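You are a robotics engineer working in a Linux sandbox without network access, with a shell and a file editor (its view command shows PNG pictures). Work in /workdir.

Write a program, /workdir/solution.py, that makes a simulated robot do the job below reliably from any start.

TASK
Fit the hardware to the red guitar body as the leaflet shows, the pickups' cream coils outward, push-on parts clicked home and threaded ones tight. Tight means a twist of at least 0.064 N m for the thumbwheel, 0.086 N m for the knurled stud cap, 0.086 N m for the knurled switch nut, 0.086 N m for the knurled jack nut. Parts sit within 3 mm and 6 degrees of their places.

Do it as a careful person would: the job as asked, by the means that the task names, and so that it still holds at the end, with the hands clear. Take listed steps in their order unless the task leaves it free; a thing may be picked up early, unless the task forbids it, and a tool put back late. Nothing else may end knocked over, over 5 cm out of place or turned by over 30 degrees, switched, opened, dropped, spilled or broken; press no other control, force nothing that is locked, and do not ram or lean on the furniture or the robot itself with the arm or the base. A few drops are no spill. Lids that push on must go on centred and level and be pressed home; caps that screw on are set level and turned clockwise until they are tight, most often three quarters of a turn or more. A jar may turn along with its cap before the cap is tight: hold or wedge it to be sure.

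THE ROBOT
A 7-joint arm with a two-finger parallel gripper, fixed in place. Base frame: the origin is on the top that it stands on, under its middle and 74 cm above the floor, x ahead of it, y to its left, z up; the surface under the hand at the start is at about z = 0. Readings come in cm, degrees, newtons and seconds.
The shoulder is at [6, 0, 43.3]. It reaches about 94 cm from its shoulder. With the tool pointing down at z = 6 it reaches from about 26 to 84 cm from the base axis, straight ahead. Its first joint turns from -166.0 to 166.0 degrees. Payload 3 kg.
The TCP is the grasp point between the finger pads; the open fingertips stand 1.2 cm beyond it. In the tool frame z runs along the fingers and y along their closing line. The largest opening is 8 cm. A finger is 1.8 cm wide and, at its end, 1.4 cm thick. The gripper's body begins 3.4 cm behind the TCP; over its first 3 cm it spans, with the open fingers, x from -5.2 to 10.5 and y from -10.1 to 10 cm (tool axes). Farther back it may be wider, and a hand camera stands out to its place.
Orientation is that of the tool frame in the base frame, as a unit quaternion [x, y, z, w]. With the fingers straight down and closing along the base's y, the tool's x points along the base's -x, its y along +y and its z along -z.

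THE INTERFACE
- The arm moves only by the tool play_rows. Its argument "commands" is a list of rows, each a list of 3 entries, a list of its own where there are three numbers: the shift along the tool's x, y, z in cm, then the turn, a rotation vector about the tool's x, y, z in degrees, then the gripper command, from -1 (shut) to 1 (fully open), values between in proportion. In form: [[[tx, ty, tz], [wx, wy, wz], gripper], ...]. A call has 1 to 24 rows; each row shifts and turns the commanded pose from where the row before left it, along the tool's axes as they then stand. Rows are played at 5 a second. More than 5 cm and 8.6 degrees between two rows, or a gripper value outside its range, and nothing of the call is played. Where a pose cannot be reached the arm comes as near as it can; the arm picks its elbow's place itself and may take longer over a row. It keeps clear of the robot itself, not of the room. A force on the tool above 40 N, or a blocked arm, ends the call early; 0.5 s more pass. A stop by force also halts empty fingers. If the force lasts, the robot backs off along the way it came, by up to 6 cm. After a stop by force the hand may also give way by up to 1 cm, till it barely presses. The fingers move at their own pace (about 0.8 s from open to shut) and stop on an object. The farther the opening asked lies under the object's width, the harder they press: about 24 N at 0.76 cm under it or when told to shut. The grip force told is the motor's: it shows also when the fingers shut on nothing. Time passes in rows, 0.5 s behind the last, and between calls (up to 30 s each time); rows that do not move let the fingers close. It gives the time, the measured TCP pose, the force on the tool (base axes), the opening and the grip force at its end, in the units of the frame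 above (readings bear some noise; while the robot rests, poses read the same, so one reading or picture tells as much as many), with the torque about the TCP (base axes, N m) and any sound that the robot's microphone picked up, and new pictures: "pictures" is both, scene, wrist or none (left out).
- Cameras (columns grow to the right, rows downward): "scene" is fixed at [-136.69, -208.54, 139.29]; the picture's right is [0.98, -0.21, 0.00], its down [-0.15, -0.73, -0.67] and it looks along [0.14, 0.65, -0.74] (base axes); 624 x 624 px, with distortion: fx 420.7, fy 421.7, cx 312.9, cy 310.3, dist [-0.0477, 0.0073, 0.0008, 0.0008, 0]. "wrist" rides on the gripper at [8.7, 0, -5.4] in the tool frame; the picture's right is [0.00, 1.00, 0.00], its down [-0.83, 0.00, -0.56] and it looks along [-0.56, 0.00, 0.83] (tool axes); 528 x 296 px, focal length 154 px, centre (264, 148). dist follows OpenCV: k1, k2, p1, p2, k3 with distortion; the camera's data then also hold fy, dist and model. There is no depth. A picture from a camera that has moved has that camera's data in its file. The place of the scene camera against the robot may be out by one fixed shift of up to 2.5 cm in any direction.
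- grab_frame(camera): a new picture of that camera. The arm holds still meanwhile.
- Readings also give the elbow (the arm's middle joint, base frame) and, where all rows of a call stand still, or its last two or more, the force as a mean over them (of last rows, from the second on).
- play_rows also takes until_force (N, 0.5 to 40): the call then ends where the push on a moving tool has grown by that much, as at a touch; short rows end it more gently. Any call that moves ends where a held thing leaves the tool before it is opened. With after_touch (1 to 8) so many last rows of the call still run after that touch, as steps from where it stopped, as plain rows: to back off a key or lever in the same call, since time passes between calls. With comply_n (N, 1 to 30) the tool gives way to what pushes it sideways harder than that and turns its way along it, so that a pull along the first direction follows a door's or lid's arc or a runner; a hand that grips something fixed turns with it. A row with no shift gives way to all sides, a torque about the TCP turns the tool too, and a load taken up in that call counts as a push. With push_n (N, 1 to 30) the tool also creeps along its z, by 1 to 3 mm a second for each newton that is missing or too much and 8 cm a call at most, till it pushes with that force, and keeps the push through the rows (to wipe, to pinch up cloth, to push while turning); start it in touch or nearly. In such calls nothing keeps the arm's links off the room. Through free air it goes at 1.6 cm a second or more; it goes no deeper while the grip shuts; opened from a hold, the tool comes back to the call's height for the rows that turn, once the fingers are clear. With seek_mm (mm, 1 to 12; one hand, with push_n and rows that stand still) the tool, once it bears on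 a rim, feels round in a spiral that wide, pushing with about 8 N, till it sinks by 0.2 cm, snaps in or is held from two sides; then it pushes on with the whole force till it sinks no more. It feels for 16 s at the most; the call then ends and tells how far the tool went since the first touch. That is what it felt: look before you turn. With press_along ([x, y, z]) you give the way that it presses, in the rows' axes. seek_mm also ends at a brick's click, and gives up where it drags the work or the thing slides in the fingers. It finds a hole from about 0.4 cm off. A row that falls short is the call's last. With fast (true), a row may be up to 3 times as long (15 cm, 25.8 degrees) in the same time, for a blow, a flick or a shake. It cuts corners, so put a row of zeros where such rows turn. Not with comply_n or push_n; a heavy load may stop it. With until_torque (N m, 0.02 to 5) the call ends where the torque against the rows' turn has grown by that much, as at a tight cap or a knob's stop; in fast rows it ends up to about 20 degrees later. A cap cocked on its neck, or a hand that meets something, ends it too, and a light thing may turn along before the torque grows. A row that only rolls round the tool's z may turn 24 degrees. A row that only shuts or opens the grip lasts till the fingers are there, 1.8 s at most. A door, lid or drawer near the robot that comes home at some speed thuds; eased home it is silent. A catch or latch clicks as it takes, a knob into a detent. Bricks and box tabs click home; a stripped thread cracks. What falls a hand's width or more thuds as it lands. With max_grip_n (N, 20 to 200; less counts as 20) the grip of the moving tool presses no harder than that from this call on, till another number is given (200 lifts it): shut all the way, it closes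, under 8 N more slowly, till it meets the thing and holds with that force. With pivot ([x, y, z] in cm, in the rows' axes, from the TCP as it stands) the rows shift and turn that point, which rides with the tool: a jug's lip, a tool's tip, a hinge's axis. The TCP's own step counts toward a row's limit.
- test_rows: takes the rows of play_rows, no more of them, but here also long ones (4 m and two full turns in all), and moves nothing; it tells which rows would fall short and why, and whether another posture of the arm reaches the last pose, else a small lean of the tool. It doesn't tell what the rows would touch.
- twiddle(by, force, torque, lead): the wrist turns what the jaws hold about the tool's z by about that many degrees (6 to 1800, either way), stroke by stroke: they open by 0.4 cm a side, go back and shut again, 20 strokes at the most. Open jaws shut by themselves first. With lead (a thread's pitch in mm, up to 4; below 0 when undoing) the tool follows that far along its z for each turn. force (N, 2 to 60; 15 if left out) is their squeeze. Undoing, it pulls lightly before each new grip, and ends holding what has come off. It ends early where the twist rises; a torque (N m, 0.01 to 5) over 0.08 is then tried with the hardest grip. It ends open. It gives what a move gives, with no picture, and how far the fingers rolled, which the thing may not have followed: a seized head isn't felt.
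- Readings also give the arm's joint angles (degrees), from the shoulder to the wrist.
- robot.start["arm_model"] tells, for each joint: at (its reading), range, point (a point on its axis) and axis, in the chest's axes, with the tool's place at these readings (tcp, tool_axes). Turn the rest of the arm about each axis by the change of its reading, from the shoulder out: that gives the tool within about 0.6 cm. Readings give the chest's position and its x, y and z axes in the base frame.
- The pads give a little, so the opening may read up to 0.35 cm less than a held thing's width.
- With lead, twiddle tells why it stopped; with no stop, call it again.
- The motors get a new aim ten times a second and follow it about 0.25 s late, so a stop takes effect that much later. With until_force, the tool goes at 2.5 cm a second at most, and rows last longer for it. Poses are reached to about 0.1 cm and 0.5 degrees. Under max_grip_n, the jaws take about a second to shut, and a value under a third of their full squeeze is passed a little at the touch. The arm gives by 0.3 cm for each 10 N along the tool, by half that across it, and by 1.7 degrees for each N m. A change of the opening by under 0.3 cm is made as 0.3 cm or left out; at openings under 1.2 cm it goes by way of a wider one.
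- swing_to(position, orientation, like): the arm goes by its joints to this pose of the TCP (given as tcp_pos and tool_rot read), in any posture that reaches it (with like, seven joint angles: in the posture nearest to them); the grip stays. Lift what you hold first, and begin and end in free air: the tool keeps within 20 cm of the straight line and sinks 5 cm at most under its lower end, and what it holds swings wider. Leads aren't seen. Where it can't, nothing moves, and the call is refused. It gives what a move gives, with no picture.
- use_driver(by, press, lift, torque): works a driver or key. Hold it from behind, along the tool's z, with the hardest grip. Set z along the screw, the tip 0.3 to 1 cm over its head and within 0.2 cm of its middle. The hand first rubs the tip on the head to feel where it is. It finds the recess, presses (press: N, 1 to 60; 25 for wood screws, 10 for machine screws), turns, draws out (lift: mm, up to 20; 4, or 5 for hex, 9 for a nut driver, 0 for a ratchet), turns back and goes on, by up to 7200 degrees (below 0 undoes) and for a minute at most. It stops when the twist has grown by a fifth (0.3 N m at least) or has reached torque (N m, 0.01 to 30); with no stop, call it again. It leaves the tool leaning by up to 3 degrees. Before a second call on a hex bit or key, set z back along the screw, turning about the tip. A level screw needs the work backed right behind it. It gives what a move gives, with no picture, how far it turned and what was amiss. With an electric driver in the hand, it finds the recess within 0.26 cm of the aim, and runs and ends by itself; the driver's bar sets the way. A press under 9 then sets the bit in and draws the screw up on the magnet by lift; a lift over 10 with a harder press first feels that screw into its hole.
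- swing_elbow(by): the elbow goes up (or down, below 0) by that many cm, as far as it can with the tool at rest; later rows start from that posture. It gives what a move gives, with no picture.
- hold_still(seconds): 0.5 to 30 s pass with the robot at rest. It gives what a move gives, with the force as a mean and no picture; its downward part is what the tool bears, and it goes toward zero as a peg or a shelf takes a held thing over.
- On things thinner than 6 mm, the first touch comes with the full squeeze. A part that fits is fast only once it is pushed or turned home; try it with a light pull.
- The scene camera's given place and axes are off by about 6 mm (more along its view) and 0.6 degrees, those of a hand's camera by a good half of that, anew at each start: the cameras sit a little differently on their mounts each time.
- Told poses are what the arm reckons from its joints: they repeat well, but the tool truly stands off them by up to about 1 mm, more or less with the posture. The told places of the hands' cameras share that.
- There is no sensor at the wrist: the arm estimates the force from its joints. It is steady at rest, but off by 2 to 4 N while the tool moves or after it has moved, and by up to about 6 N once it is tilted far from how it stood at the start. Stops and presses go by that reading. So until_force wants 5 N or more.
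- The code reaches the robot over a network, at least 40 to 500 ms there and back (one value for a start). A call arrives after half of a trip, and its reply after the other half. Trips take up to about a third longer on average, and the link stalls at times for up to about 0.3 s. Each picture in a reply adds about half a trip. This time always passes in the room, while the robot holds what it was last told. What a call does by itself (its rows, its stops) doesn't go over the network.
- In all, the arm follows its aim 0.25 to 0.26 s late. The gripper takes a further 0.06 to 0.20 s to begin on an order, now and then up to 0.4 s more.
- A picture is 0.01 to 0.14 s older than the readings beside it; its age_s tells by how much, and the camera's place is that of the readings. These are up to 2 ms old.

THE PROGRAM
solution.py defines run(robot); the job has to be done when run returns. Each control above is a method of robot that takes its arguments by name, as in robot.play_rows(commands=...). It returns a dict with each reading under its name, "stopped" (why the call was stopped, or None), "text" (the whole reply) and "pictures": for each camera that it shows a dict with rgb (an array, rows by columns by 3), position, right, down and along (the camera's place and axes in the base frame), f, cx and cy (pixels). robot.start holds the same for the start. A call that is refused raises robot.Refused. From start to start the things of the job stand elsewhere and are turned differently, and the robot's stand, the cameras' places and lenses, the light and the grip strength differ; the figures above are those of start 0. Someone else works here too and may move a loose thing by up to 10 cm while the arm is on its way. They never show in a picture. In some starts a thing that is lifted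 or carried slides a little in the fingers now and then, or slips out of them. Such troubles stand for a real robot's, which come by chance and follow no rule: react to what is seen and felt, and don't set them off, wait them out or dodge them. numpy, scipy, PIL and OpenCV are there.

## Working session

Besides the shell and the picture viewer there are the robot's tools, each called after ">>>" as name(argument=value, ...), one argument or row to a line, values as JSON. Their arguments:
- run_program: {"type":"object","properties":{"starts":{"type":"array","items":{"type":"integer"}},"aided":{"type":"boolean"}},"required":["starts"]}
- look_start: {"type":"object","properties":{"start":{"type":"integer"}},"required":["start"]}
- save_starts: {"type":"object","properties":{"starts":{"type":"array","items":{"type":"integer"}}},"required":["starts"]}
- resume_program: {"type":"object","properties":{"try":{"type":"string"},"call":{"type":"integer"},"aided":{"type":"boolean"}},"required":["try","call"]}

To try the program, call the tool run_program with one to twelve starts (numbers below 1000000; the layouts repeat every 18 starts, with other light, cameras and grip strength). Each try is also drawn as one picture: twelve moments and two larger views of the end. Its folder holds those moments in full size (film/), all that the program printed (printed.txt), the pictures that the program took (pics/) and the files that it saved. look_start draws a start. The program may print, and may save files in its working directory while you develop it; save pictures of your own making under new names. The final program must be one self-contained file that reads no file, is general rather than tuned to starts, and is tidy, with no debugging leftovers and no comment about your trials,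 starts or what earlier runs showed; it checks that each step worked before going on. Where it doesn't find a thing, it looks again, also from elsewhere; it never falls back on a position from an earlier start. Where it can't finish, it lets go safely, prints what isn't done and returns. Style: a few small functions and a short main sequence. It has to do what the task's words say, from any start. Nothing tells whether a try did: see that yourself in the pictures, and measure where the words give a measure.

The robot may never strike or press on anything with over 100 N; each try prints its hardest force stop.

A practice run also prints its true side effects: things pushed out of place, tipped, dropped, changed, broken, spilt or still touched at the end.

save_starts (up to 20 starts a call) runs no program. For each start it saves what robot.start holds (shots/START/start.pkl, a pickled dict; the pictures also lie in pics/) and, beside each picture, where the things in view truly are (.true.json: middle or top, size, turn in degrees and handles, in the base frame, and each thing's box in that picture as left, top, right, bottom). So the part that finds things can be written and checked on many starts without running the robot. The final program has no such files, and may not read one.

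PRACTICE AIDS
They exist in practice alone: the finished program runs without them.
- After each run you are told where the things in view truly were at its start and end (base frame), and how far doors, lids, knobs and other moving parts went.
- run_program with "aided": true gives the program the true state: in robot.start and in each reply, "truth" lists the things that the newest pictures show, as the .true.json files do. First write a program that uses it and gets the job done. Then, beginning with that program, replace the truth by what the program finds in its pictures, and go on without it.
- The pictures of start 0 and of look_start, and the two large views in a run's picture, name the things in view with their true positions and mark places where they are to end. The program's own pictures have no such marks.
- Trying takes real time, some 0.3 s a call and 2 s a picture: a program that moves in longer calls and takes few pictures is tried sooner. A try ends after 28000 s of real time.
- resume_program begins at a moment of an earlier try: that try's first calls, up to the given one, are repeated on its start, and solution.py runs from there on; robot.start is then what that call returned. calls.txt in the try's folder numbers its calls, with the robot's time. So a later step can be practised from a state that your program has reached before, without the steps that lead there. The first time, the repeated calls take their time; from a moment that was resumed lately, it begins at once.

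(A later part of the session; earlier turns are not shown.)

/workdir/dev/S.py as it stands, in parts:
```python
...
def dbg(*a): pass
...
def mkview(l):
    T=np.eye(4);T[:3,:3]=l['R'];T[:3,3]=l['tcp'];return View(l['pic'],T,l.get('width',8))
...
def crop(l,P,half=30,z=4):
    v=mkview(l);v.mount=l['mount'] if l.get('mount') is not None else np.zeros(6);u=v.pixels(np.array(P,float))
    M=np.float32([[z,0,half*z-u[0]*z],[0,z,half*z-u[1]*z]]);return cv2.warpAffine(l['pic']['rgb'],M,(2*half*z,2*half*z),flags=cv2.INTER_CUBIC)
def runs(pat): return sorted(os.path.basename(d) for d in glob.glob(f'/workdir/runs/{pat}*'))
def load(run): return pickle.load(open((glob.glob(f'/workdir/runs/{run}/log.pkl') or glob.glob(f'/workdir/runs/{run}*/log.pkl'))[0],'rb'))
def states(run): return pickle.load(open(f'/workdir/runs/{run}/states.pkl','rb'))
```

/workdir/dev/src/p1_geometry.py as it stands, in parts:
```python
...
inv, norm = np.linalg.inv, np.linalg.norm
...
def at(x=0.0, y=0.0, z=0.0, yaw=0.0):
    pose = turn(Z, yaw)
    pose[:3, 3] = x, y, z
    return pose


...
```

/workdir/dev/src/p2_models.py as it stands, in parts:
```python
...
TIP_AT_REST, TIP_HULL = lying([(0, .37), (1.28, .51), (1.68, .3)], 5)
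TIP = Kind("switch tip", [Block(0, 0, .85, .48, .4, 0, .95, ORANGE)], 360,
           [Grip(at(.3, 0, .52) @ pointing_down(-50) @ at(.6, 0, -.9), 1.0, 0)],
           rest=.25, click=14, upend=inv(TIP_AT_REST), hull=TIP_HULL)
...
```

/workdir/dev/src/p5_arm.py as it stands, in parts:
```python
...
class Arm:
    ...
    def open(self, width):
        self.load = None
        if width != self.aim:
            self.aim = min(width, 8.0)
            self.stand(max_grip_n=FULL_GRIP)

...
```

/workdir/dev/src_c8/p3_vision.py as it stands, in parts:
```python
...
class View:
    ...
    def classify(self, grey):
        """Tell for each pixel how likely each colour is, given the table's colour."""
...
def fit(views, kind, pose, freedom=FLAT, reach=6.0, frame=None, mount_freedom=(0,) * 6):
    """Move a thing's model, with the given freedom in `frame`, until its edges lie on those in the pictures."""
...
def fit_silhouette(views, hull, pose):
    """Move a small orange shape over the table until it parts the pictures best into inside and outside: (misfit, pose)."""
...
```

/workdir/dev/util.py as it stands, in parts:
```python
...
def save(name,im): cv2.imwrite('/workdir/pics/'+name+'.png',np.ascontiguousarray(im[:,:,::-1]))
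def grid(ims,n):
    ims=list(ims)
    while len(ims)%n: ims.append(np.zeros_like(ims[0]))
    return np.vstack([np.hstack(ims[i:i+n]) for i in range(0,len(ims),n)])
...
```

```bash
cd /workdir/runs; awk '/^==== step 12/{c++} c>=1' 039_start32/dbg.txt | grep -v "^found\|^$" | grep -v "^  \. [0-9].*\(swing_to\|play_rows [0-9]*  \[\)" | grep -v "^  \. pic [0-9]*$" | cut -c1-210 | head -120; grep "found switch tip" 039_start32/dbg.txt
```

```text
==== step 12 switch tip call 899 real 2190
  . 900 t1791.4 play_rows 3 {'max_grip_n': 200} [ 35.97 -23.44  12.34] F [-2.0, -2.7, 0.2] w 2.07 g 0.0 q [-28  18  -4 156  18   5 -54]  
body [-0.03 -0.18] -0.03 [ 0.04 -0.02 -0.22] support 0.51
seated switch tip [ 0.09 -0.11 -0.26] 0.0 support 0.32 like -0.02 
EMPTY False
  . 904 t1804.6 play_rows 3 {'max_grip_n': 200} [ 34.73 -28.09  12.55] F [0.5, -1.9, 1.4] w 2.76 g 0.1 q [ -52   25    0  136   35   48 -160]  
again switch tip 1 1.24 support 0.41 moved [-0.07 -0.16  0.  ] | off [-0.07 -0.06] foot 0.30 yaw 179.8 tilt 85
ends [(116563, 140), (122678, -32)] 135 | off [-0.18 -0.11] foot 0.30 yaw 167.6 tilt 85
plan switch tip 0 6.3 False [ 16.82 -41.81   1.3 ] [-0. -0. -1.] 2.8
again switch tip 1 1.13 support 0.43 moved [0.29 0.24 0.  ] | off [0.11 0.14] foot 0.30 yaw 162.8 tilt 85
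ends [(68615, 130), (77483, -45)] 140 | off [-0.14  0.21] foot 0.30 yaw 158.2 tilt 85
plan switch tip False 8.1 False [ 16.53 -41.86   1.29] [-0. -0. -1.] 2.79
  . 912 t1825.3 play_rows 3 {'max_grip_n': 200} [ 16.82 -41.8    4.31] F [-0.2, -3.4, 1.4] w 2.76 g 0.0 q [-64  38  -3 139  39   3  31]  
again switch tip 1 1.26 support 0.41 moved [ 0.1  -0.23  0.  ] | off [-0.04 -0.02] foot 0.30 yaw -176.1 tilt 85
ends [(81622, 136), (90119, -29)] 130 | off [0.08 0.07] foot 0.30 yaw 164.2 tilt 85
plan switch tip False 8.2 False [ 16.69 -41.94   1.29] [-0. -0. -1.] 2.8
  . 916 t1836.3 play_rows 3 {'max_grip_n': 200} [ 16.51 -41.86   4.3 ] F [-0.3, -1.7, 2.0] w 2.76 g 0.0 q [-65  38  -3 139  37   2  27]  
again switch tip 1 1.11 support 0.29 moved [-0.05 -0.04  0.  ] | off [0.03 0.03] foot 0.30 yaw 179.2 tilt 85
ends [(85566, 134), (85600, -47)] 136 | off [0.12 0.04] foot 0.30 yaw 162.4 tilt 85
plan switch tip True 8.2 False [ 16.69 -41.94   1.29] [-0. -0. -1.] 2.8
  . 921 t1842.2 play_rows 8 {'until_force': 8} [ 16.72 -41.9    1.21] F [-0.7, -1.3, 3.7] w 2.76 g 0.1 q [-67  44   0 135  42   0  31]  
  . 922 t1843.6 play_rows 3 {'max_grip_n': 200} [ 16.72 -41.91   1.21] F [-0.8, -2.0, 2.3] w 1.71 g 31.2 q [-67  44   0 135  42   0  31]  
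held 1 [-0.16 -0.    0.  ] [ 0.   -0.    0.02] support 0.43 | off [-0.05 -0.03] foot 0.30 yaw 165.1 tilt 86
  . 929 t1857.5 play_rows 20 {'until_force': 6} [ -1.47 -40.03   1.29] F [-1.6, -2.6, 1.3] w 1.71 g 30.6 q [-101   42    0  143   -5   -5  -88]  
  . 930 t1858.9 play_rows 3 {'max_grip_n': 200} [ -1.49 -40.08   1.3 ] F [-2.1, -1.7, 1.6] w 2.79 g 0.1 q [-100   42   -1  143   -5   -5  -88]  
  . 932 t1861.6 play_rows 3 {'max_grip_n': 200} [ -1.45 -40.06   4.31] F [-1.3, -0.9, 1.4] w 2.1 g 0.1 q [-101   36    0  145   -5   -2  -88]  
again switch tip 1 1.4 support 0.58 moved [0.28 0.1  0.  ] | off [-0.09  0.01] foot 0.20 yaw -11.4 tilt 86
ends [(20835, 101), (24993, -79)] -90 | off [-0.1  0. ] foot 0.20 yaw -11.2 tilt 86
plan switch tip 0 6.7 True [ -1.61 -39.3    1.56] [ 0.14 -0.75 -0.64] 2.1
again switch tip 1 1.44 support 0.55 moved [ 0.03 -0.03  0.  ] | off [-0.07 -0.03] foot 0.20 yaw -11.7 tilt 86
ends [(31804, 100), (38307, -79)] 101 | off [-0.07  0.02] foot 0.20 yaw -11.7 tilt 86
plan switch tip True 6.7 True [ -1.61 -39.3    1.56] [ 0.14 -0.75 -0.64] 2.1
  . 950 t1885.0 play_rows 8 {'until_force': 8} [ -1.59 -39.26   1.54] F [-1.7, -1.3, 3.3] w 2.1 g 0.0 q [-106   43   -1  144  153   57   -3]  
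  . 951 t1886.5 play_rows 3 {'max_grip_n': 200} [ -1.58 -39.25   1.54] F [-1.5, -0.7, 2.8] w 0.84 g 30.6 q [-106   43   -1  144  153   57   -3]  
held 1 [0. 0. 0.] [ 0.01  0.   -0.01] support 0.36 | off [0.03 0.  ] foot 0.10 yaw -30.6 tilt 85
held 3 [ 0.   -0.   -0.03] [-0.    0.18 -0.01] support 0.41 | off [0.03 0.06] foot 0.76 yaw -79.0 tilt 0
body [1.84 0.33] -0.03 [ -0.   -0.1 -14.6] support 0.27
TROUBLE the guitar body is not where it was
==== step 12 switch tip call 960 real 2300
  . 965 t1914.9 play_rows 20 {'until_force': 6} [ -1.94 -40.61   1.53] F [0.0, -1.8, 3.7] w 0.84 g 31.5 q [-95  54  -3 105  -3  69  -5]  
  . 966 t1916.3 play_rows 3 {'max_grip_n': 200} [ -1.95 -40.61   1.53] F [0.0, -1.8, 3.7] w 1.92 g 0.0 q [-95  54  -3 105  -3  69  -5]  
  . 968 t1919.6 play_rows 6 {'until_force': 15} [ -1.94 -40.66   7.54] F [0.3, -3.2, 2.0] w 1.92 g 0.0 q [-95  45  -3 110  -4  72  -5]  
  . 969 t1921.1 play_rows 3 {'max_grip_n': 200} [ -1.95 -40.67   7.52] F [0.3, -3.2, 2.1] w 1.92 g 0.0 q [-95  45  -3 110  -4  72  -5]  
body [-0.02  0.  ] -0.04 [ 0.07 -0.04  0.11] support 0.53
seated switch tip [-0.05  0.04  0.92] -0.0 support 0.28 like -0.01 
  . 974 t1930.1 play_rows 3 {'max_grip_n': 200} [ 34.69 -28.25  12.52] F [-1.3, -1.9, 2.1] w 8.01 g 0.0 q [ -51   25   -1  136   36   48 -161]  
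survey [-0.04 -0.23 -0.08  0.4  -0.25 -0.09] 17 8 body [38.67 -5.61] -133.0 boards [array([ 21.27, -32.92]), array([65.78, 12.32])]
again switch tip 5 1.16 support 0.37 moved [ 0.08 -0.18  0.  ] | off [-0.02  0.02] foot 0.20 yaw 163.9 tilt 85
aslant 1.19 support 0.39 [ -1.87 -39.97   0.02] [-0.08 -0.04  1.  ] | off [-0.01  0.02] foot 0.22 yaw 164.8 tilt 85
ends [(168932, 91), (138361, -90)] 90 | off [-0.08  0.03] foot 0.20 yaw -21.6 tilt 85
  . 1056 t2057.9 play_rows 3 {'max_grip_n': 200} [ -1.95 -39.81   6.98] F [-0.8, -1.4, 2.6] w 2.16 g 0.1 q [-85  32  -5 144  47   4  34]  
again switch tip 1 1.35 support 0.6 moved [ 0.01 -0.02  0.  ] | off [-0.07  0.01] foot 0.20 yaw -22.3 tilt 85
ends [(24589, -91), (28403, 90)] -90 | off [-0.09  0.03] foot 0.20 yaw -22.6 tilt 85
plan switch tip 0 4.9 True [ -1.99 -40.57   1.56] [ 0.01  0.77 -0.64] 2.1
again switch tip 1 1.32 support 0.51 moved [ 0.   -0.04  0.  ] | off [-0.09 -0.01] foot 0.20 yaw 156.9 tilt 85
ends [(44651, 90), (41018, -88)] -91 | off [-0.08 -0.01] foot 0.20 yaw -20.2 tilt 85
plan switch tip True 4.9 True [ -1.99 -40.57   1.56] [ 0.01  0.77 -0.64] 2.1
  . 1068 t2072.3 play_rows 8 {'until_force': 8} [ -2.08 -40.53   1.62] F [-0.8, -2.2, 5.3] w 2.16 g 0.1 q [-95  54  -3 105  -3  69  -4]  
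  . 1069 t2074.0 play_rows 3 {'max_grip_n': 200} [ -2.09 -40.53   1.62] F [-0.8, -2.2, 5.2] w 0.87 g 31.2 q [-95  54  -3 105  -3  69  -4]  
held 1 [0.15 0.   0.  ] [-0.  0.  0.] support 0.32 | off [ 0.01 -0.02] foot -0.10 yaw -71.5 tilt 85
held 3 [ 0.01  0.   -0.22] [0.   0.72 0.  ] support 0.57 | off [0.02 0.22] foot 0.88 yaw -88.2 tilt 15
body [-0.68 -1.  ] 0.01 [ 0.03  0.02 12.34] support 0.19
TROUBLE the guitar body is not where it was
==== step 12 switch tip call 1078 real 2476
  . 1083 t2103.2 play_rows 21 {'until_force': 6} [ -2.04 -40.7    1.49] F [-0.4, -2.9, 3.6] w 0.87 g 31.1 q [-95  54  -3 106  -3  68  -5]  
  . 1084 t2104.8 play_rows 3 {'max_grip_n': 200} [ -2.04 -40.69   1.48] F [-0.5, -2.9, 3.7] w 1.95 g 0.1 q [-95  54  -3 106  -3  68  -5]  
  . 1086 t2108.1 play_rows 6 {'until_force': 15} [ -1.99 -40.78   7.69] F [-0.4, -1.7, -0.4] w 1.95 g 0.1 q [-95  45  -3 111  -4  72  -5]  
  . 1087 t2109.6 play_rows 3 {'max_grip_n': 200} [ -2.   -40.79   7.68] F [-0.4, -1.7, -0.4] w 1.95 g 0.0 q [-95  45  -3 111  -4  72  -5]  
body [ 0.11 -0.19] -0.02 [ 0.04 -0.04  0.12] support 0.52
seated switch tip [-0.04  0.03  0.96] -0.0 support 0.3 like -0.01 
  . 1092 t2118.4 play_rows 3 {'max_grip_n': 200} [ 34.56 -28.12  12.52] F [0.2, -1.9, 2.2] w 8.01 g 0.1 q [ -51   25    0  136   36   48 -161]  
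survey [-0.04 -0.23 -0.08  0.4  -0.25 -0.09] 17 8 body [38.71 -5.56] -133.0 boards [array([ 21.32, -32.91]), array([65.78, 12.4 ])]
again switch tip 5 1.22 support 0.38 moved [-0.16 -0.19  0.  ] | off [-0.06  0.01] foot 0.10 yaw 59.2 tilt 85
aslant 1.23 support 0.4 [ -2.19 -40.03   0.05] [-0.01  0.12  0.99] | off [-0.1   0.02] foot 0.15 yaw 54.1 tilt 85
ends [(165349, 104), (138034, -76)] 105 | off [-0.09 -0.01] foot 0.10 yaw -125.1 tilt 85
  . 1173 t2243.7 play_rows 3 {'max_grip_n': 200} [ -2.01 -39.79   6.98] F [0.5, -1.4, 1.9] w 2.1 g 0.0 q [-85  32  -6 144  47   4  34]  
again switch tip 1 1.37 support 0.59 moved [-0.02 -0.01  0.  ] | off [-0.12 -0.02] foot 0.10 yaw -125.1 tilt 85
ends [(23381, -76), (26644, 103)] -76 | off [-0.15 -0.01] foot 0.10 yaw -124.7 tilt 85
plan switch tip 0 4.9 True [ -2.1  -40.6    1.56] [-0.19  0.74 -0.64] 2.1
again switch tip 1 1.41 support 0.5 moved [ 0.03 -0.05  0.  ] | off [-0.11 -0.06] foot 0.10 yaw -124.3 tilt 85
ends [(38633, -75), (45704, 104)] -76 | off [-0.11 -0.05] foot 0.10 yaw -124.2 tilt 85
plan switch tip True 4.9 True [ -2.1  -40.6    1.56] [-0.19  0.74 -0.64] 2.1
  . 1185 t2257.8 play_rows 8 {'until_force': 8} [ -2.13 -40.6    1.52] F [-0.6, -1.7, 4.2] w 2.1 g 0.3 q [-93  53  -2 107 -13  67  -7]  
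  . 1186 t2259.5 play_rows 3 {'max_grip_n': 200} [ -2.13 -40.61   1.53] F [-0.9, -1.1, 4.2] w 0.84 g 31.2 q [-93  53  -2 107 -13  67  -7]  
held 1 [-0.01  0.    0.  ] [-0.01  0.    0.01] support 0.3 | off [ 0.02 -0.04] foot 0.10 yaw -8.1 tilt 84
TROUBLE the switch tip slipped out of the fingers
==== step 12 switch tip call 1191 real 2629
  . 1192 t2268.0 play_rows 3 {'max_grip_n': 200} [ 17.17 -36.     9.58] F [-1.2, -2.2, 1.9] w 0.81 g 0.0 q [-48  25 -19 148 -15  19 -33]  
  . 1193 t2269.8 play_rows 6 {'until_force': 15} [ 17.11 -35.97  12.59] F [-0.2, -0.3, 0.3] w 0.81 g 0.0 q [-47  19 -20 150 -16  23 -34]  
  . 1194 t2271.4 play_rows 3 {'max_grip_n': 200} [ 17.13 -35.98  12.58] F [-0.2, -0.3, 0.2] w 2.1 g 0.1 q [-47  19 -20 150 -16  23 -34]  
body [ 0.06 -0.25] -0.02 [ 0.03 -0.01 -0.17] support 0.5
seated switch tip [ 0.09 -0.09 -0.21] 0.0 support 0.26 like -0.01 
  . 1198 t2278.7 play_rows 3 {'max_grip_n': 200} [ 34.61 -28.03  12.51] F [-1.8, -3.1, 1.0] w 7.98 g 0.0 q [ -51   25    0  136   36   48 -161]  
survey [-0.04 -0.23 -0.08  0.4  -0.25 -0.09] 18 8 body [38.69 -5.64] -133.1 boards [array([ 21.25, -32.93]), array([65.85, 12.34])]
again switch tip 5 1.24 support 0.33 moved [ 0.02 -0.11  0.  ] | off [0.05 0.  ] foot 0.30 yaw 172.8 tilt 85
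aslant 1.22 support 0.31 [ 18.88 -38.08   0.78] [-0.08  0.04  1.  ] | off [0.05 0.04] foot 0.28 yaw 174.4 tilt 85
ends [(281231, 157), (322037, -23)] 165 | off [-0.03 -0.01] foot 0.30 yaw 166.6 tilt 85
  . 1282 t2413.5 play_rows 3 {'max_grip_n': 200} [ 18.8  -37.95   7.77] F [-1.0, 0.2, 2.2] w 2.73 g 0.0 q [-58  30  -4 147  42   3  38]  
again switch tip 1 1.35 support 0.37 moved [0.   0.01 0.  ] | off [-0.03  0.01] foot 0.30 yaw 158.5 tilt 85
ends [(34880, 139), (42324, -19)] 157 | off [-0.21  0.31] foot 0.30 yaw 148.7 tilt 85
plan switch tip 0 8.4 False [ 18.22 -38.12   2.09] [ 0.  0. -1.] 2.8
  . 1286 t2425.8 play_rows 3 {'max_grip_n': 200} [ 18.39 -38.42   8.59] F [-1.1, -0.7, -0.1] w 2.73 g 0.0 q [-59  28  -5 147  39   3  33]  
again switch tip 1 0.98 support 0.38 moved [ 2.26 -2.82  0.  ] | off [-0.05 -0.01] foot 0.30 yaw -176.0 tilt 85
ends [(22478, 154), (21172, -34)] 139 | off [-0.02  0.04] foot 0.30 yaw 179.0 tilt 85
plan switch tip False 7.9 False [ 21.92 -41.47   2.09] [ 0.  0. -1.] 5.54
  . 1292 t2440.1 play_rows 3 {'max_grip_n': 200} [ 18.19 -38.07   5.05] F [-1.9, -0.8, 2.5] w 5.52 g 0.1 q [ -72   34    0  148   -2   -2 -111]  
again switch tip 1 1.35 support 0.37 moved [-0.04 -0.02  0.  ] | off [-0.06  0.02] foot 0.30 yaw -174.8 tilt 85
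ends [(35043, 159), (45202, -36)] 154 | off [-0.05  0.06] foot 0.30 yaw -174.6 tilt 85
plan switch tip False 8.2 False [ 20.42 -40.81   2.09] [ 0.  0. -1.] 2.69
  . 1296 t2450.1 play_rows 3 {'max_grip_n': 200} [ 21.96 -41.5    5.11] F [-1.1, 0.0, 2.5] w 2.73 g 0.1 q [ -70   36    0  140   -5    2 -113]  
again switch tip 1 1.21 support 0.33 moved [ 0.02 -0.05  0.  ] | off [-0.04  0.01] foot 0.30 yaw -169.8 tilt 85
ends [(37281, 155), (47300, -35)] 159 | off [-0.04  0.05] foot 0.30 yaw -179.4 tilt 85
plan switch tip True 8.2 False [ 20.42 -40.81   2.09] [ 0.  0. -1.] 2.69
  . 1302 t2457.0 play_rows 8 {'until_force': 8} [ 20.43 -40.81   2.07] F [-1.1, -1.0, 3.1] w 2.73 g 0.1 q [ -70   41    0  139    1    0 -103]  
  . 1303 t2458.4 play_rows 3 {'max_grip_n': 200} [ 20.44 -40.82   2.09] F [-1.1, -0.9, 1.8] w 1.68 g 30.8 q [ -70   41    0  139    1    0 -103]  
held 1 [ 0.04 -0.    0.  ] [-0.    0.   -0.04] support 0.29 | off [-0.08 -0.07] foot 0.10 yaw -167.2 tilt 90
  . 1310 t2473.5 play_rows 20 {'until_force': 6} [ -1.51 -40.27   1.36] F [-1.5, -2.6, 3.3] w 1.68 g 30.9 q [-85  44  -3 135  68   2  61]  
  . 1311 t2475.0 play_rows 3 {'max_grip_n': 200} [ -1.5  -40.27   1.36] F [-1.4, -2.7, 3.3] w 2.7 g 0.1 q [-85  44  -3 135  68   2  61]  
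  . 1313 t2477.9 play_rows 3 {'max_grip_n': 200} [ -1.58 -40.26   4.23] F [-1.4, -1.4, -1.1] w 8.01 g 0.0 q [-80  38  -8 138  64   5  65]  
again switch tip 5 1.25 support 0.47 moved [-0.23 -0.09  0.  ] | off [-0.03 -0.06] foot 0.30 yaw -2.8 tilt 85
found switch tip [ 17.  -41.4   0. ] 0.47  
found switch tip [ 17.  -41.6   0. ] 0.48  
found switch tip [ -2.  -39.8   0. ] 0.39  
found switch tip [ -2.  -39.8   0. ] 0.32  
found switch tip [ 18.83 -37.98   0.8 ] 0.60  
```

```bash
cd /workdir/runs; awk '/^==== step 12/{c++} c>=4' 039_start32/dbg.txt | grep -v "^found\|^$" | awk '/1313 t2477/{f=1} f' | grep -v "^  \. [0-9].*\(swing_to\|play_rows [0-9]*  \[\)" | cut -c1-210 | head -48; grep -B1 "^body .*support 0.\(27\|19\)" 039_start32/dbg.txt | head; grep -n "pic" 039_start32/dbg.txt | awk -F: '{print $1}' >/dev/null; grep -B3 "^body .*support 0.\(27\|19\)" 039_start32/dbg.txt | grep pic
```

```text
  . 1313 t2477.9 play_rows 3 {'max_grip_n': 200} [ -1.58 -40.26   4.23] F [-1.4, -1.4, -1.1] w 8.01 g 0.0 q [-80  38  -8 138  64   5  65]  
  . pic 226
  . pic 227
  . pic 228
  . pic 229
  . pic 230
again switch tip 5 1.25 support 0.47 moved [-0.23 -0.09  0.  ] | off [-0.03 -0.06] foot 0.30 yaw -2.8 tilt 85
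aslant 1.31 support 0.54 [ -2.12 -40.05   0.07] [-0.02  0.01  1.  ] | off [-0.03 -0.04] foot 0.37 yaw -3.8 tilt 85
ends [(138543, 79), (162552, -100)] -90 | off [-0.05 -0.03] foot 0.30 yaw -3.8 tilt 85
  . 1336 t2511.8 play_rows 3 {'max_grip_n': 200} [ -1.78 -39.93   7.05] F [-2.0, -1.1, 2.5] w 2.01 g 0.0 q [-85  32  -6 144  48   4  34]  
  . pic 231
again switch tip 1 1.13 support 0.54 moved [ 0.03 -0.02  0.  ] | off [-0.02 -0.05] foot 0.30 yaw -0.9 tilt 85
ends [(22165, 79), (22967, -100)] 79 | off [-0.06  0.06] foot 0.30 yaw -3.5 tilt 85
plan switch tip 0 4.7 False [ -2.16 -39.94   1.29] [ 0.  0. -1.] 2.06
  . pic 232
again switch tip 1 1.19 support 0.63 moved [ 0.06 -0.04  0.  ] | off [0.01 0.02] foot 0.30 yaw -2.7 tilt 85
ends [(32762, 80), (35227, -96)] 79 | off [-0.02  0.03] foot 0.30 yaw -2.8 tilt 85
plan switch tip True 4.7 False [ -2.16 -39.94   1.29] [ 0.  0. -1.] 2.06
  . 1347 t2527.2 play_rows 8 {'until_force': 8} [ -2.17 -39.95   1.34] F [-1.9, -2.5, 2.5] w 2.01 g 0.0 q [-110   43   -1  137  -57   -1 -133]  
  . 1348 t2528.7 play_rows 3 {'max_grip_n': 200} [ -2.17 -39.95   1.34] F [-1.9, -2.5, 2.5] w 0.84 g 31.0 q [-110   43   -1  137  -57   -1 -133]  
  . pic 233
held 1 [0.11 0.   0.  ] [ 0.   -0.   -0.01] support 0.26 | off [ 0.01 -0.05] foot 0.30 yaw -5.5 tilt 85
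  . 1355 t2542.5 play_rows 20 {'until_force': 6} [ -1.98 -40.06   1.33] F [-3.2, -2.3, 3.4] w 0.84 g 31.2 q [-101   42    0  142    2   -5  -13]  
  . 1356 t2544.0 play_rows 3 {'max_grip_n': 200} [ -1.97 -40.05   1.28] F [-2.1, -0.6, 2.3] w 2.04 g 0.0 q [-101   42    0  142    2   -5  -13]  
  . 1358 t2547.3 play_rows 3 {'max_grip_n': 200} [ -2.07 -39.98   4.26] F [-1.5, -1.5, -0.2] w 8.01 g 0.1 q [-101   36    0  145    2   -2  -13]  
  . pic 234
  . pic 235
  . pic 236
  . pic 237
  . pic 238
again switch tip 5 1.31 support 0.52 moved [-0.07  0.04  0.  ] | off [-0.05 -0.03] foot 0.30 yaw -0.7 tilt 85
aslant 1.36 support 0.56 [ -2.03 -40.04   0.03] [-0.03  0.02  1.  ] | off [-0.05 -0.03] foot 0.33 yaw -0.6 tilt 85
ends [(131600, -87), (163725, 92)] -90 | off [-0.06 -0.01] foot 0.30 yaw -2.4 tilt 85
  . 1379 t2576.9 play_rows 3 {'max_grip_n': 200} [ -1.94 -40.2    7.03] F [-1.2, -1.2, 2.0] w 2.07 g 0.1 q [-86  32  -5 144  48   4  33]  
  . pic 239
again switch tip 1 1.23 support 0.52 moved [-0.01 -0.03  0.  ] | off [-0.07 -0.03] foot 0.30 yaw -1.6 tilt 85
ends [(24367, -88), (26799, 91)] -87 | off [-0.09  0.01] foot 0.30 yaw -3.3 tilt 85
plan switch tip 0 4.9 True [ -2.08 -40.59   1.56] [-0.02  0.77 -0.64] 2.1
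  . pic 240
again switch tip 1 1.34 support 0.48 moved [ 0.03 -0.06  0.  ] | off [-0.07 -0.06] foot 0.30 yaw -2.0 tilt 85
ends [(42599, -86), (45780, 93)] -88 | off [-0.06 -0.06] foot 0.30 yaw -0.8 tilt 85
plan switch tip True 4.9 True [ -2.08 -40.59   1.56] [-0.02  0.77 -0.64] 2.1
  . 1393 t2592.6 play_rows 8 {'until_force': 8} [ -2.11 -40.59   1.62] F [0.7, -1.6, 3.3] w 2.07 g 0.0 q [-96  54  -1 105  -6  69  -4]  
  . 1394 t2594.2 play_rows 3 {'max_grip_n': 200} [ -2.07 -40.57   1.58] F [0.4, -2.0, 3.2] w 0.84 g 30.5 q [-96  54  -1 105  -6  69  -4]  
  . pic 241
held 1 [-0.01  0.    0.  ] [-0.01  0.    0.01] support 0.44 | off [0.01 0.  ] foot 0.10 yaw -0.2 tilt 87
  . pic 242
held 3 [-0.01 -0.   -0.02] [-0.   -0.79 -0.01] support 0.39 | off [0.01 0.06] foot 0.81 yaw -27.1 tilt 2
held 3 [ 0.   -0.   -0.03] [-0.    0.18 -0.01] support 0.41 | off [0.03 0.06] foot 0.76 yaw -79.0 tilt 0
body [1.84 0.33] -0.03 [ -0.   -0.1 -14.6] support 0.27
--
held 3 [ 0.01  0.   -0.22] [0.   0.72 0.  ] support 0.57 | off [0.02 0.22] foot 0.88 yaw -88.2 tilt 15
body [-0.68 -1.  ] 0.01 [ 0.03  0.02 12.34] support 0.19
  . pic 143
  . pic 170
```

```bash
cd /workdir/runs; awk '/pic 242$/{f=1} f' 039_start32/dbg.txt | grep -v "^found\|^$" | cut -c1-200 | head -32; cd ../dev; cat > t22.py <<'E'
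from S import *
L=load('039_start32')
ims=[cv2.resize(L[i]['pic']['rgb'],None,fx=1.3,fy=1.3) for i in (143,170,242,243)]
save('a',grid(ims,2))
for i in range(243,len(L)):
    for t in L[i]['truth']:
        if t['name']=='switch tip': print(i,t['centre'],t['tilt'],end='; ')
E
python t22.py | cut -c1-600
```

```text
  . pic 242
held 3 [-0.01 -0.   -0.02] [-0.   -0.79 -0.01] support 0.39 | off [0.01 0.06] foot 0.81 yaw -27.1 tilt 2
body [ 0.16 -0.01] -0.03 [ 0.04 -0.15 -0.05] support 0.38
  . 1404 t2608.8 play_rows 1  [ 35.59 -24.49   8.86] F [-0.9, -1.4, 2.4] w 0.84 g 31.1 q [ -49   30    1  138   43   42 -164]  
  . 1405 t2611.4 play_rows 15 {'until_force': 6} [ 35.63 -24.54   7.71] F [-2.9, -1.2, 5.3] w 0.84 g 31.0 q [ -49   32    2  137   44   41 -165] stopped in row 10: the force on the tool changed by as 
touch switch tip True False [ 0.06 -0.02  0.47]
  . 1406 t2624.3 play_rows 3 {'push_n': 9, 'seek_mm': 3} [ 35.31 -24.65   7.38] F [-1.9, -2.4, 3.8] w 0.84 g 31.2 q [ -50   32    2  136   43   41 -166] stopped in row 3: it sank and bears again, or i
sought [-0.26 -0.13  0.14]
  . 1407 t2626.8 play_rows 9 {'push_n': 14} [ 35.36 -24.67   7.35] F [-4.9, -0.6, 15.1] w 0.84 g 30.8 q [ -50   32    2  136   43   41 -166]  
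pressed 0 [-0.21 -0.15  0.11]
  . 1408 t2629.1 play_rows 3 {'max_grip_n': 200} [ 35.35 -24.68   7.39] F [-0.7, -1.9, 2.1] w 2.13 g 0.1 q [ -50   32    2  136   42   41 -166]  
  . 1409 t2630.1 play_rows 2  [ 35.61 -24.43   8.41] F [-0.9, -0.7, 0.3] w 2.13 g 0.0 q [ -49   30    2  138   43   41 -164]  
  . 1410 t2632.2 play_rows 3 {'max_grip_n': 200} [ 35.65 -24.49   8.4 ] F [-1.0, -0.7, 2.6] w 0.0 g 22.0 q [ -49   30    2  137   42   41 -164]  
  . 1411 t2633.2 play_rows 1  [ 35.64 -24.45  10.19] F [-1.6, -2.7, -0.3] w 0.0 g 20.8 q [ -49   27    2  139   41   42 -163]  
  . 1412 t2636.7 swing_to   [ 32.7  -21.06  11.41] F [-1.5, -2.3, 0.3] w 0.0 g 21.4 q [-37  18   0 162   0   0 -55]  
  . 1413 t2637.5 play_rows 1  [ 35.78 -23.43  11.33] F [-3.3, 1.0, 0.9] w 0.0 g 22.0 q [-37  20   0 156   0   2 -55]  
  . 1414 t2642.6 play_rows 24 {'until_force': 6} [ 35.9  -23.36   8.71] F [-0.9, -0.3, 3.9] w 0.0 g 21.3 q [-38  26   0 154   0  -1 -55] stopped in row 22: the force on the tool changed by as much as 
click touch [0.09 0.11 0.33]
  . 1415 t2645.0 play_rows 9 {'push_n': np.float64(14.0)} [ 36.11 -23.28   8.44] F [3.3, 4.7, 13.2] w 0.0 g 21.2 q [-39  27   1 154   0  -1 -55]  
click 14.0 0 [0.3  0.19 0.06]
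  . 1416 t2647.5 play_rows 9 {'push_n': np.float64(22.0)} [ 36.36 -23.23   7.99] F [7.6, 7.3, 18.0] w 0.0 g 21.9 q [-39  28   1 153   0  -2 -55]  
click 22.0 0 [ 0.55  0.24 -0.39]
  . 1417 t2648.9 play_rows 4  [ 35.3  -23.66  10.67] F [-1.5, -0.8, 0.7] w 0.0 g 21.7 q [-39  21   0 156   0   2 -55]  
TROUBLE the switch tip does not click home
==== step 12 switch tip call 1417 real 2987
  . 1418 t2650.4 play_rows 3 {'max_grip_n': 200} [ 35.32 -23.67  10.67] F [-1.5, -0.8, 0.8] w 0.81 g 0.1 q [-39  21   0 156   0   2 -55]  
  . 1419 t2652.2 play_rows 6 {'until_force': 15} [ 35.37 -23.73  13.72] F [-1.3, -1.3, 0.2] w 0.81 g 0.1 q [-39  15   0 157   0   7 -55]  
  . 1420 t2653.9 play_rows 3 {'max_grip_n': 200} [ 35.38 -23.73  13.71] F [-1.3, -1.3, 0.2] w 2.1 g 0.1 q [-39  15   0 157   0   7 -55]  
  . 1421 t2657.3 swing_to   [ 34.74 -28.11  12.57] F [-1.6, -1.0, 1.5] w 2.1 g 0.1 q [ -51   25   -1  136   37   48 -161]  
  . pic 243
body [-0.29 -0.2 ] -0.01 [ 0.05 -0.02 -0.35] support 0.53
seated switch tip [-0.02 -0.01  0.73] -0.1 support 0.35 like 0.21 | off [-0.27 -0.86] foot 0.45 yaw 97.5 tilt 50
243 [35.8, -22.8, 6.9] 50; 246 [35.8, -22.8, 6.9] 50; 248 [35.8, -22.8, 6.9] 50; 251 [35.8, -22.8, 6.9] 50; 252 [35.8, -22.8, 6.9] 50; 259 [35.8, -22.8, 6.9] 50; 261 [35.8, -22.8, 6.9] 50; 264 [35.8, -22.8, 6.9] 50; 267 [35.8, -22.8, 6.9] 50; 269 [35.8, -22.8, 6.9] 50; 270 [35.8, -22.8, 6.9] 50; 277 [35.8, -22.8, 6.9] 50; 
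```

View /workdir/pics/a.png

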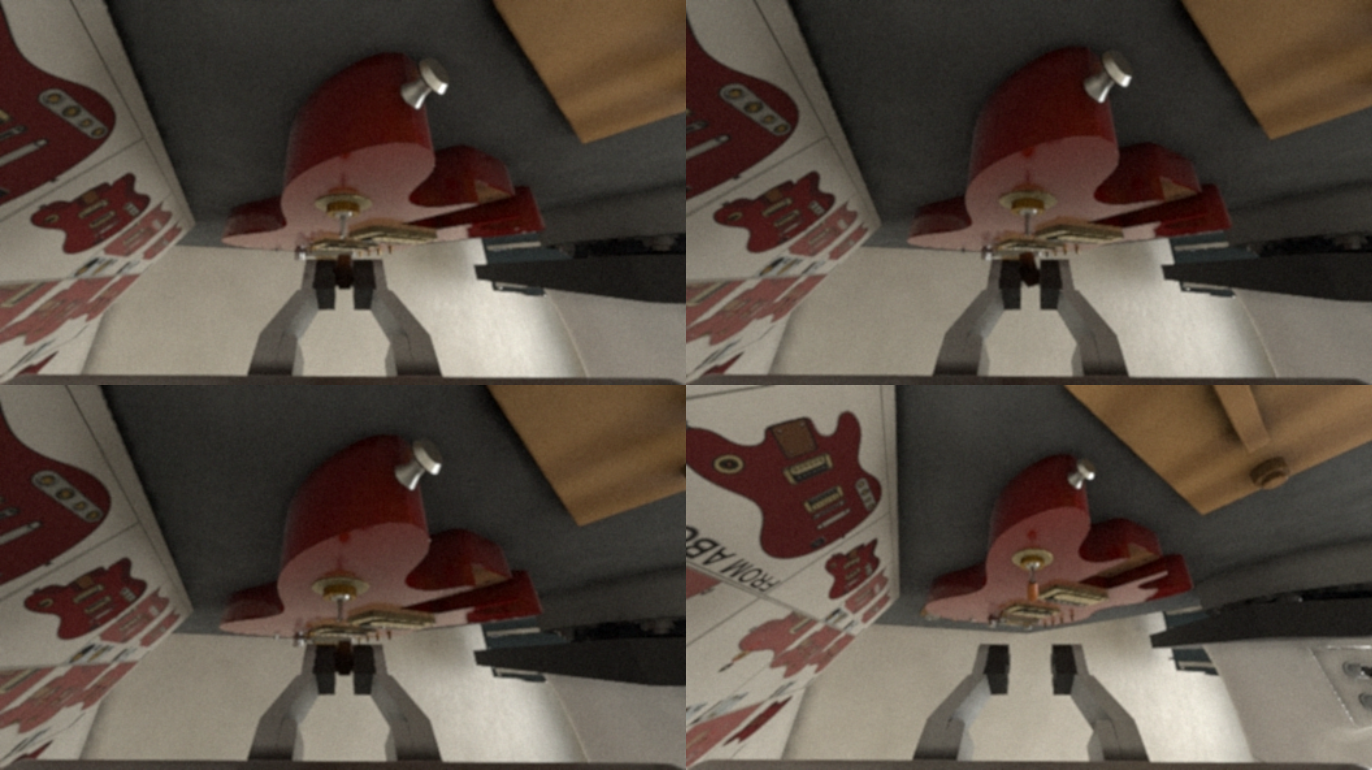

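```bash
cd /workdir/dev; cat > t24.py <<'E'
from S import *
import re,sys
ims=[]
for r in [r for p in sys.argv[1:] for r in runs(p)]:
    L=load(r);txt=open(f'/workdir/runs/{r}/dbg.txt').read()
    end=[(t['centre'][2],t['tilt']) for l in L if l['step']>12 for t in l['truth'] if t['name']=='switch tip']
    lines=txt.split('\n')
    for i,x in enumerate(lines):
        if x.startswith('touch switch tip'):
            pre=[y for y in lines[i-9:i] if y.startswith(('held 3','body'))]
            post=[y for y in lines[i:i+14] if y.startswith(('touch','sought','pressed','click','TROUBLE'))]
            print(r,end[-1:],'|',' '.join(re.sub(r'\s+',' ',p) for p in pre)[:190]);print('      ',re.sub(r'\s+',' ',';'.join(post)).replace('switch tip True False','')[:170])
E
python t24.py 035 038 039
```

```text
035_start1 [(6.5, 1)] | body [ 0.01 -0.01] 0.01 [ 0.01 -0.03 0.12] support 0.7
       touch  [0.08 0.03 0.14];pressed 0 [ 0.06 0.03 -0.13];click touch [0.01 0.02 0.58];click 14.0 1 [ 0.05 -0.04 0.13]
035_start10 [(6.4, 1)] | body [ 0. -0.01] 0.01 [ 0.04 -0.03 -0.21] support 0.5
       touch  [0.03 0.01 0.47];sought [ 0.05 0.13 -0.37]
035_start11 [(6.4, 0)] | body [ 0.03 -0.06] -0.01 [ 0. -0.03 -0.07] support 0.63
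       touch  [0.01 0.06 0.13];pressed 1 [-0.01 0.07 -0.52]
035_start12 [(6.3, 1)] | body [ 0.02 -0.01] 0.02 [-0. 0.01 0.01] support 0.61
       touch  [-0. -0.03 0.41];sought [ 0.11 0.27 -0.37];pressed 1 [ 0.14 0.22 -0.68]
035_start13 [(6.3, 1)] | body [-0.01 0.08] -0.05 [ 0.06 0.06 -0.01] support 0.59
       touch  [0.02 0.05 0.17];pressed 0 [ 0.01 0.03 -0.34];click touch [ 0. -0.02 0.17];click 14.0 1 [ 0.11 -0.08 -0.06]
035_start15 [(6.3, 1)] | body [-0. -0.02] -0.01 [0.02 0.02 0.05] support 0.59
       touch  [-0.04 -0.05 0.28];sought [-0.11 0.07 -0.17];pressed 1 [-0.05 0.03 -0.68]
035_start17 [(6.3, 0)] | body [-0.01 -0.01] -0.03 [ 0.02 -0.07 0.08] support 0.65
       touch  [0.03 0.03 0.17];pressed 1 [ 0.01 0.02 -0.59]
035_start2 [(6.3, 1)] | body [-0.02 -0.03] 0.01 [0.04 0.05 0.05] support 0.6
       touch  [0.04 0.01 0.34];sought [ 0.14 -0.04 -0.46]
035_start4 [] | body [ 0.17 -0.13] 0.03 [-0.03 -0.03 0.37] support 0.67
       touch  [ 0.08 -0.04 0.12];pressed 0 [ 0.19 -0.23 -0.96];click touch [-0.04 -0. 0.03];click 14.0 0 [-0.01 0.06 -0.84];click 22.0 0 [-0.01 0.06 -0.84]
035_start5 [(6.3, 1)] | body [0.04 0.01] -0.03 [ 0.06 -0.06 -0.28] support 0.53
       touch  [-0.03 0.01 0.39];sought [ 0.11 -0.04 -0.53]
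035_start8 [(6.5, 1)] | body [0.04 0.01] -0.02 [ 0. -0.02 0.02] support 0.62
       touch  [0.06 0.04 0.57];sought [ 0.04 -0. -0.08]
038_start1 [(6.3, 1)] | held 3 [-0.03 0. 0.01] [ 0. -1.39 -0. ] support 0.49 | off [-0.05 0.12] foot 0.83 yaw 103.6 tilt 4 body [ 0.02 -0.04] 0.02 [ 0. -0.03 0.09] support 0.62
       touch  [0.03 0.09 0.22];pressed 0 [ 0.05 0.04 -0.12];click touch [0. 0.03 0.58];click 14.0 1 [ 0.07 -0.07 0.01]
038_start10 [(6.3, 0)] | held 3 [ 0. 0. -0.09] [0. 0.24 0. ] support 0.52 | off [0.03 0.04] foot 0.86 yaw 73.9 tilt 7 body [ 0.01 -0.06] -0.02 [-0.04 0.06 -0.12] support 0.52
       touch  [ 0.08 -0.03 0.3 ];sought [-0.08 0.05 -0.14];pressed 1 [-0.08 0.06 -0.62];click touch [-0.04 -0.02 0.03];click 14.0 1 [ 0.03 0.01 -0.03]
038_start11 [(6.3, 0)] | held 3 [-0.01 -0. -0.01] [-0. -0.82 -0. ] support 0.44  body [ 0.02 -0.03] -0.01 [-0.01 -0.05 0.13] support 0.64
       touch  [ 0.02 -0.01 0.29];sought [-0.13 0.23 -0.09];pressed 0 [-0.11 0.23 -0.19];click touch [-0.01 -0.02 0.52]
038_start12 [] | held 3 [-0.01 -0. -0.09] [-0. -0.77 -0.01] support 0.33 | off [-0.09 0.17] foot 0.92 yaw 95.2 tilt 5 body [ 0.15 -0. ] 0.02 [0.02 0.02 0.27] support 0.58
       touch  [ 0. -0.04 0.25];pressed 0 [ 0.03 -0.04 0.04];click touch [-0. 0.01 -0.42];TROUBLE the switch tip does not click home
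038_start12 [] | held 3 [ 0. 0. -0.04] [0.02 0.18 0.03] support 0.32 | off [-0.03 0.17] foot 0.88 yaw -82.6 tilt 6 body [0.09 0.08] 0.0 [0.02 0.01 0.04] support 0.61
       touch  [-0.03 -0. 0.24];pressed 1 [ 0.01 0.03 -0.59];click touch [ 0. -0.01 -0.06];click 14.0 1 [ 0.04 -0. -0.11]
038_start4 [] | held 3 [-0.02 -0. -0.01] [-0. -0.82 -0. ] support 0.54 | off [-0.14 0.1 ] foot 0.91 yaw 72.7 tilt 4 body [0.02 0.01] 0.02 [ 0.01 -0. 0.08] support 0.67
       touch  [-0. -0.01 0.18];pressed 1 [ 0.01 0.03 -0.52];click touch [-0. 0.07 0.05];click 14.0 1 [ 0.02 -0.01 -0.02]
039_start18 [(6.3, 0)] | held 3 [-0.02 -0.01 0.26] [-0.07 -0.95 -0.09] support 0.24  body [ 0.03 -0.06] -0.01 [ 0.02 -0.03 0. ] support 0.62
       touch  [0.06 0.04 0.24];pressed 1 [ 0.05 0.02 -0.46];click touch [0.08 0.03 0. ];click 14.0 1 [ 0.1 0.09 -0.06]
039_start25 [] | held 3 [ 0.01 0. -0.14] [0. 0.59 0. ] support 0.56 | off [-0.02 -0.01] foot 0.75 yaw 80.2 tilt 2 body [0.02 0. ] -0.01 [-0. 0.02 -0.15] support 0.62
       touch  [ 0.01 -0.03 0.42];sought [ 0.03 -0.12 -0.42];click touch [ 0.09 -0.02 -0.01];click 14.0 1 [ 0.09 -0.07 -0.05]
039_start27 [] | held 3 [ 0. -0.01 -0.05] [-0.11 0.04 -0.15] support 0.47 | off [-0.08 0.07] foot 0.76 yaw -78.2 tilt 0 body [ 0.13 -0.02] -0.01 [-0.03 -0.08 0.2 ] support 0.5
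       touch  [-0.03 0.05 0.63];sought [-0.28 -0.22 0.18];pressed 1 [-0.28 -0.2 -0.3 ];click touch [0.02 0.01 0.02]
039_start32 [] | held 3 [-0.01 -0. -0.02] [-0. -0.79 -0.01] support 0.39 | off [0.01 0.06] foot 0.81 yaw -27.1 tilt 2 body [ 0.16 -0.01] -0.03 [ 0.04 -0.15 -0.05] support 0.38
       touch  [ 0.06 -0.02 0.47];sought [-0.26 -0.13 0.14];pressed 0 [-0.21 -0.15 0.11];click touch [0.09 0.11 0.33]
```

```bash
cd /workdir/dev; cat > t25.py <<'E'
from S import *
ims=[]
for r in runs('038')+runs('039'):
    L=load(r)
    for i,l in enumerate(L):
        if l['load'] and l['load'][0]=='switch tip' and l['by'][-1]=='aim':
            j=max(k for k in range(i) if L[k]['by'][-1]=='take')
            for m in (L[j],l):
                T=np.eye(4);T[:3,:3]=m['R'];T[:3,3]=m['tcp'];c=crop(m,(T@m['load'][1])[:3,3]+(0,0,.3*(m is not l))-np.array([0,0,.6*(m is l)]),26,4).astype(float)
                c=np.uint8(np.clip(c*(110/np.percentile(c,50))**.7,0,255));t=[t for t in m['truth'] if t['name']=='switch tip']
                cv2.putText(c,f"{r[2:]} {t and t[0]['tilt']}",(2,12),0,.4,(0,255,0));ims.append(c)
save('a',grid(ims,6));print(len(ims))
E
python t25.py
```

```text
24
```

View /workdir/pics/a.png

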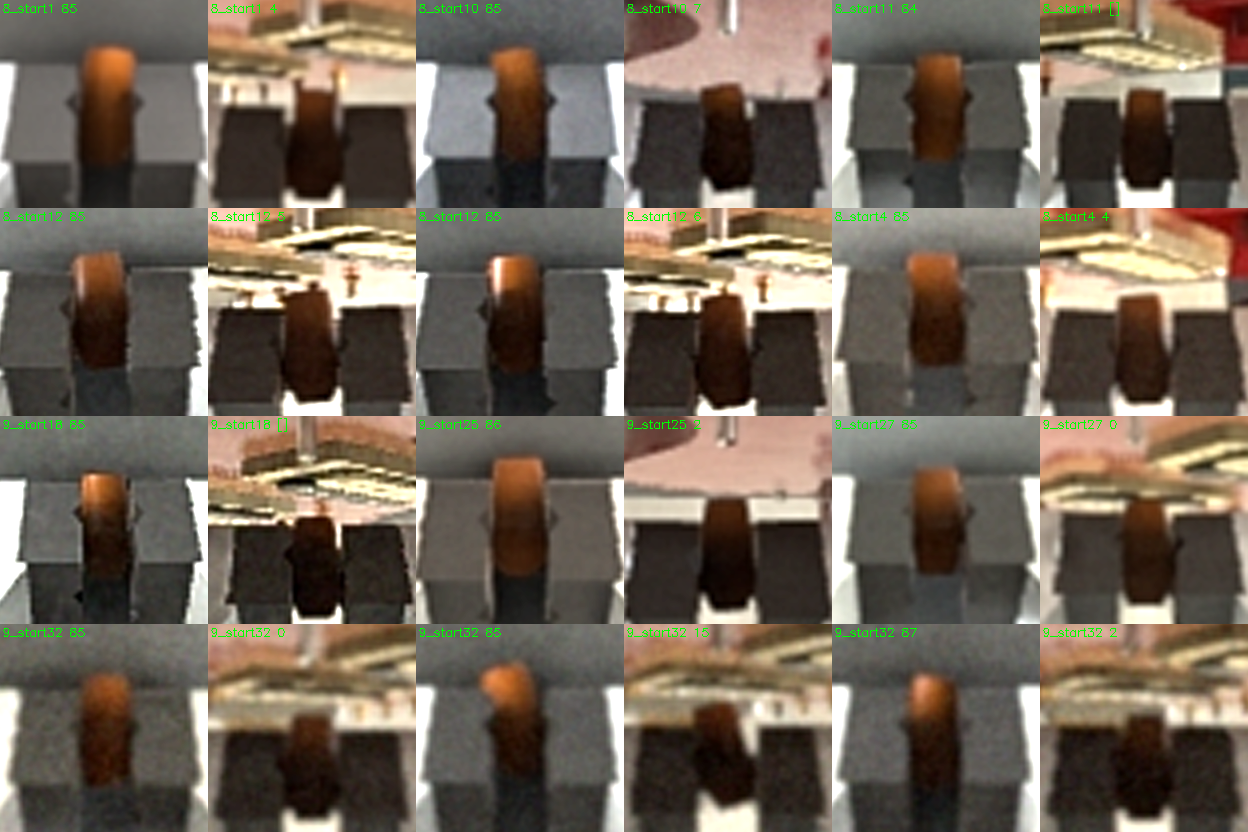

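```bash
cd /workdir/dev; cat > t25.py <<'E'
from S import *
for r in runs('038')+runs('039'):
    L=load(r);grey=np.float32(list(states(r).values())[0]['grey'])
    for i,l in enumerate(L):
        if l['load'] and l['load'][0]=='switch tip' and l['by'][-1]=='aim':
            m=L[max(k for k in range(i) if L[k]['by'][-1]=='take')]
            t=[t['tilt'] for t in l['truth'] if t['name']=='switch tip'];out=[]
            for pic in (m,l):
                v=mkview(pic);v.mount=pic['mount'];v.classify(grey);P=v.tool@m['load'][1]
                def show(p):
                    h=inv(v.tool)@p@TIP_AT_REST;h0=m['load'][1]@TIP_AT_REST
                    return f"tilt {np.degrees(np.arcsin(h[1,2])):5.1f} mouth y {h[1,3]:5.2f} along {(inv(h0)@h)[2,3]:5.2f}"
                if pic is m:
                    a=fit([v],TIP,P,freedom=(.3,.03,0,0,0,8),frame=P@at(.4));out.append(show(a.pose)+f' s{a.support:.2f}')
                    out.append(show(fit_silhouette([v],TIP.hull,P)[1]))
                else:
                    a=fit([v],TIP,P,freedom=(.3,.03,0,0,0,8),frame=P@at(.4));out.append(show(a.pose)+f' s{a.support:.2f}')
            print(r,t,' | '.join(out))
E
python t25.py
```

```text
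038_start1 [4] tilt   0.0 mouth y -0.00 along -0.02 s0.41 | tilt   0.0 mouth y -0.00 along  0.00 | tilt   0.8 mouth y -0.02 along -0.03 s0.47
038_start10 [7] tilt  -0.5 mouth y  0.01 along -0.04 s0.34 | tilt  -0.0 mouth y -0.00 along -0.00 | tilt   0.9 mouth y -0.02 along -0.08 s0.53
038_start11 [] tilt   0.5 mouth y -0.01 along  0.02 s0.46 | tilt  -0.0 mouth y  0.00 along -0.00 | tilt   0.1 mouth y -0.00 along  0.00 s0.43
038_start12 [5] tilt   4.2 mouth y -0.10 along -0.04 s0.48 | tilt   0.0 mouth y  0.00 along  0.00 | tilt   2.8 mouth y -0.06 along  0.04 s0.31
038_start12 [6] tilt   0.7 mouth y -0.01 along  0.09 s0.24 | tilt  -0.0 mouth y  0.00 along  0.00 | tilt   1.3 mouth y -0.03 along -0.03 s0.40
038_start4 [4] tilt  -0.1 mouth y  0.00 along -0.06 s0.66 | tilt   0.0 mouth y  0.00 along  0.00 | tilt   0.3 mouth y -0.01 along -0.07 s0.54
039_start18 [] tilt  -0.5 mouth y  0.01 along -0.21 s0.36 | tilt   0.0 mouth y  0.00 along  0.00 | tilt  -2.3 mouth y  0.05 along  0.04 s0.33
039_start25 [2] tilt   0.7 mouth y -0.01 along -0.11 s0.36 | tilt   0.0 mouth y -0.00 along -0.00 | tilt   1.3 mouth y -0.03 along -0.13 s0.57
039_start27 [0] tilt   0.4 mouth y -0.00 along  0.01 s0.50 | tilt  -0.0 mouth y -0.00 along -0.00 | tilt  -0.7 mouth y  0.02 along -0.04 s0.39
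039_start32 [0] tilt   1.7 mouth y -0.04 along -0.00 s0.41 | tilt   0.0 mouth y -0.00 along -0.00 | tilt   0.0 mouth y -0.00 along -0.03 s0.42
039_start32 [15] tilt  -0.2 mouth y  0.00 along -0.15 s0.32 | tilt   0.0 mouth y  0.00 along  0.00 | tilt  -0.4 mouth y  0.01 along -0.21 s0.56
039_start32 [2] tilt  -0.4 mouth y  0.01 along  0.00 s0.40 | tilt  -0.0 mouth y -0.00 along  0.00 | tilt   0.7 mouth y -0.01 along  0.01 s0.35
```

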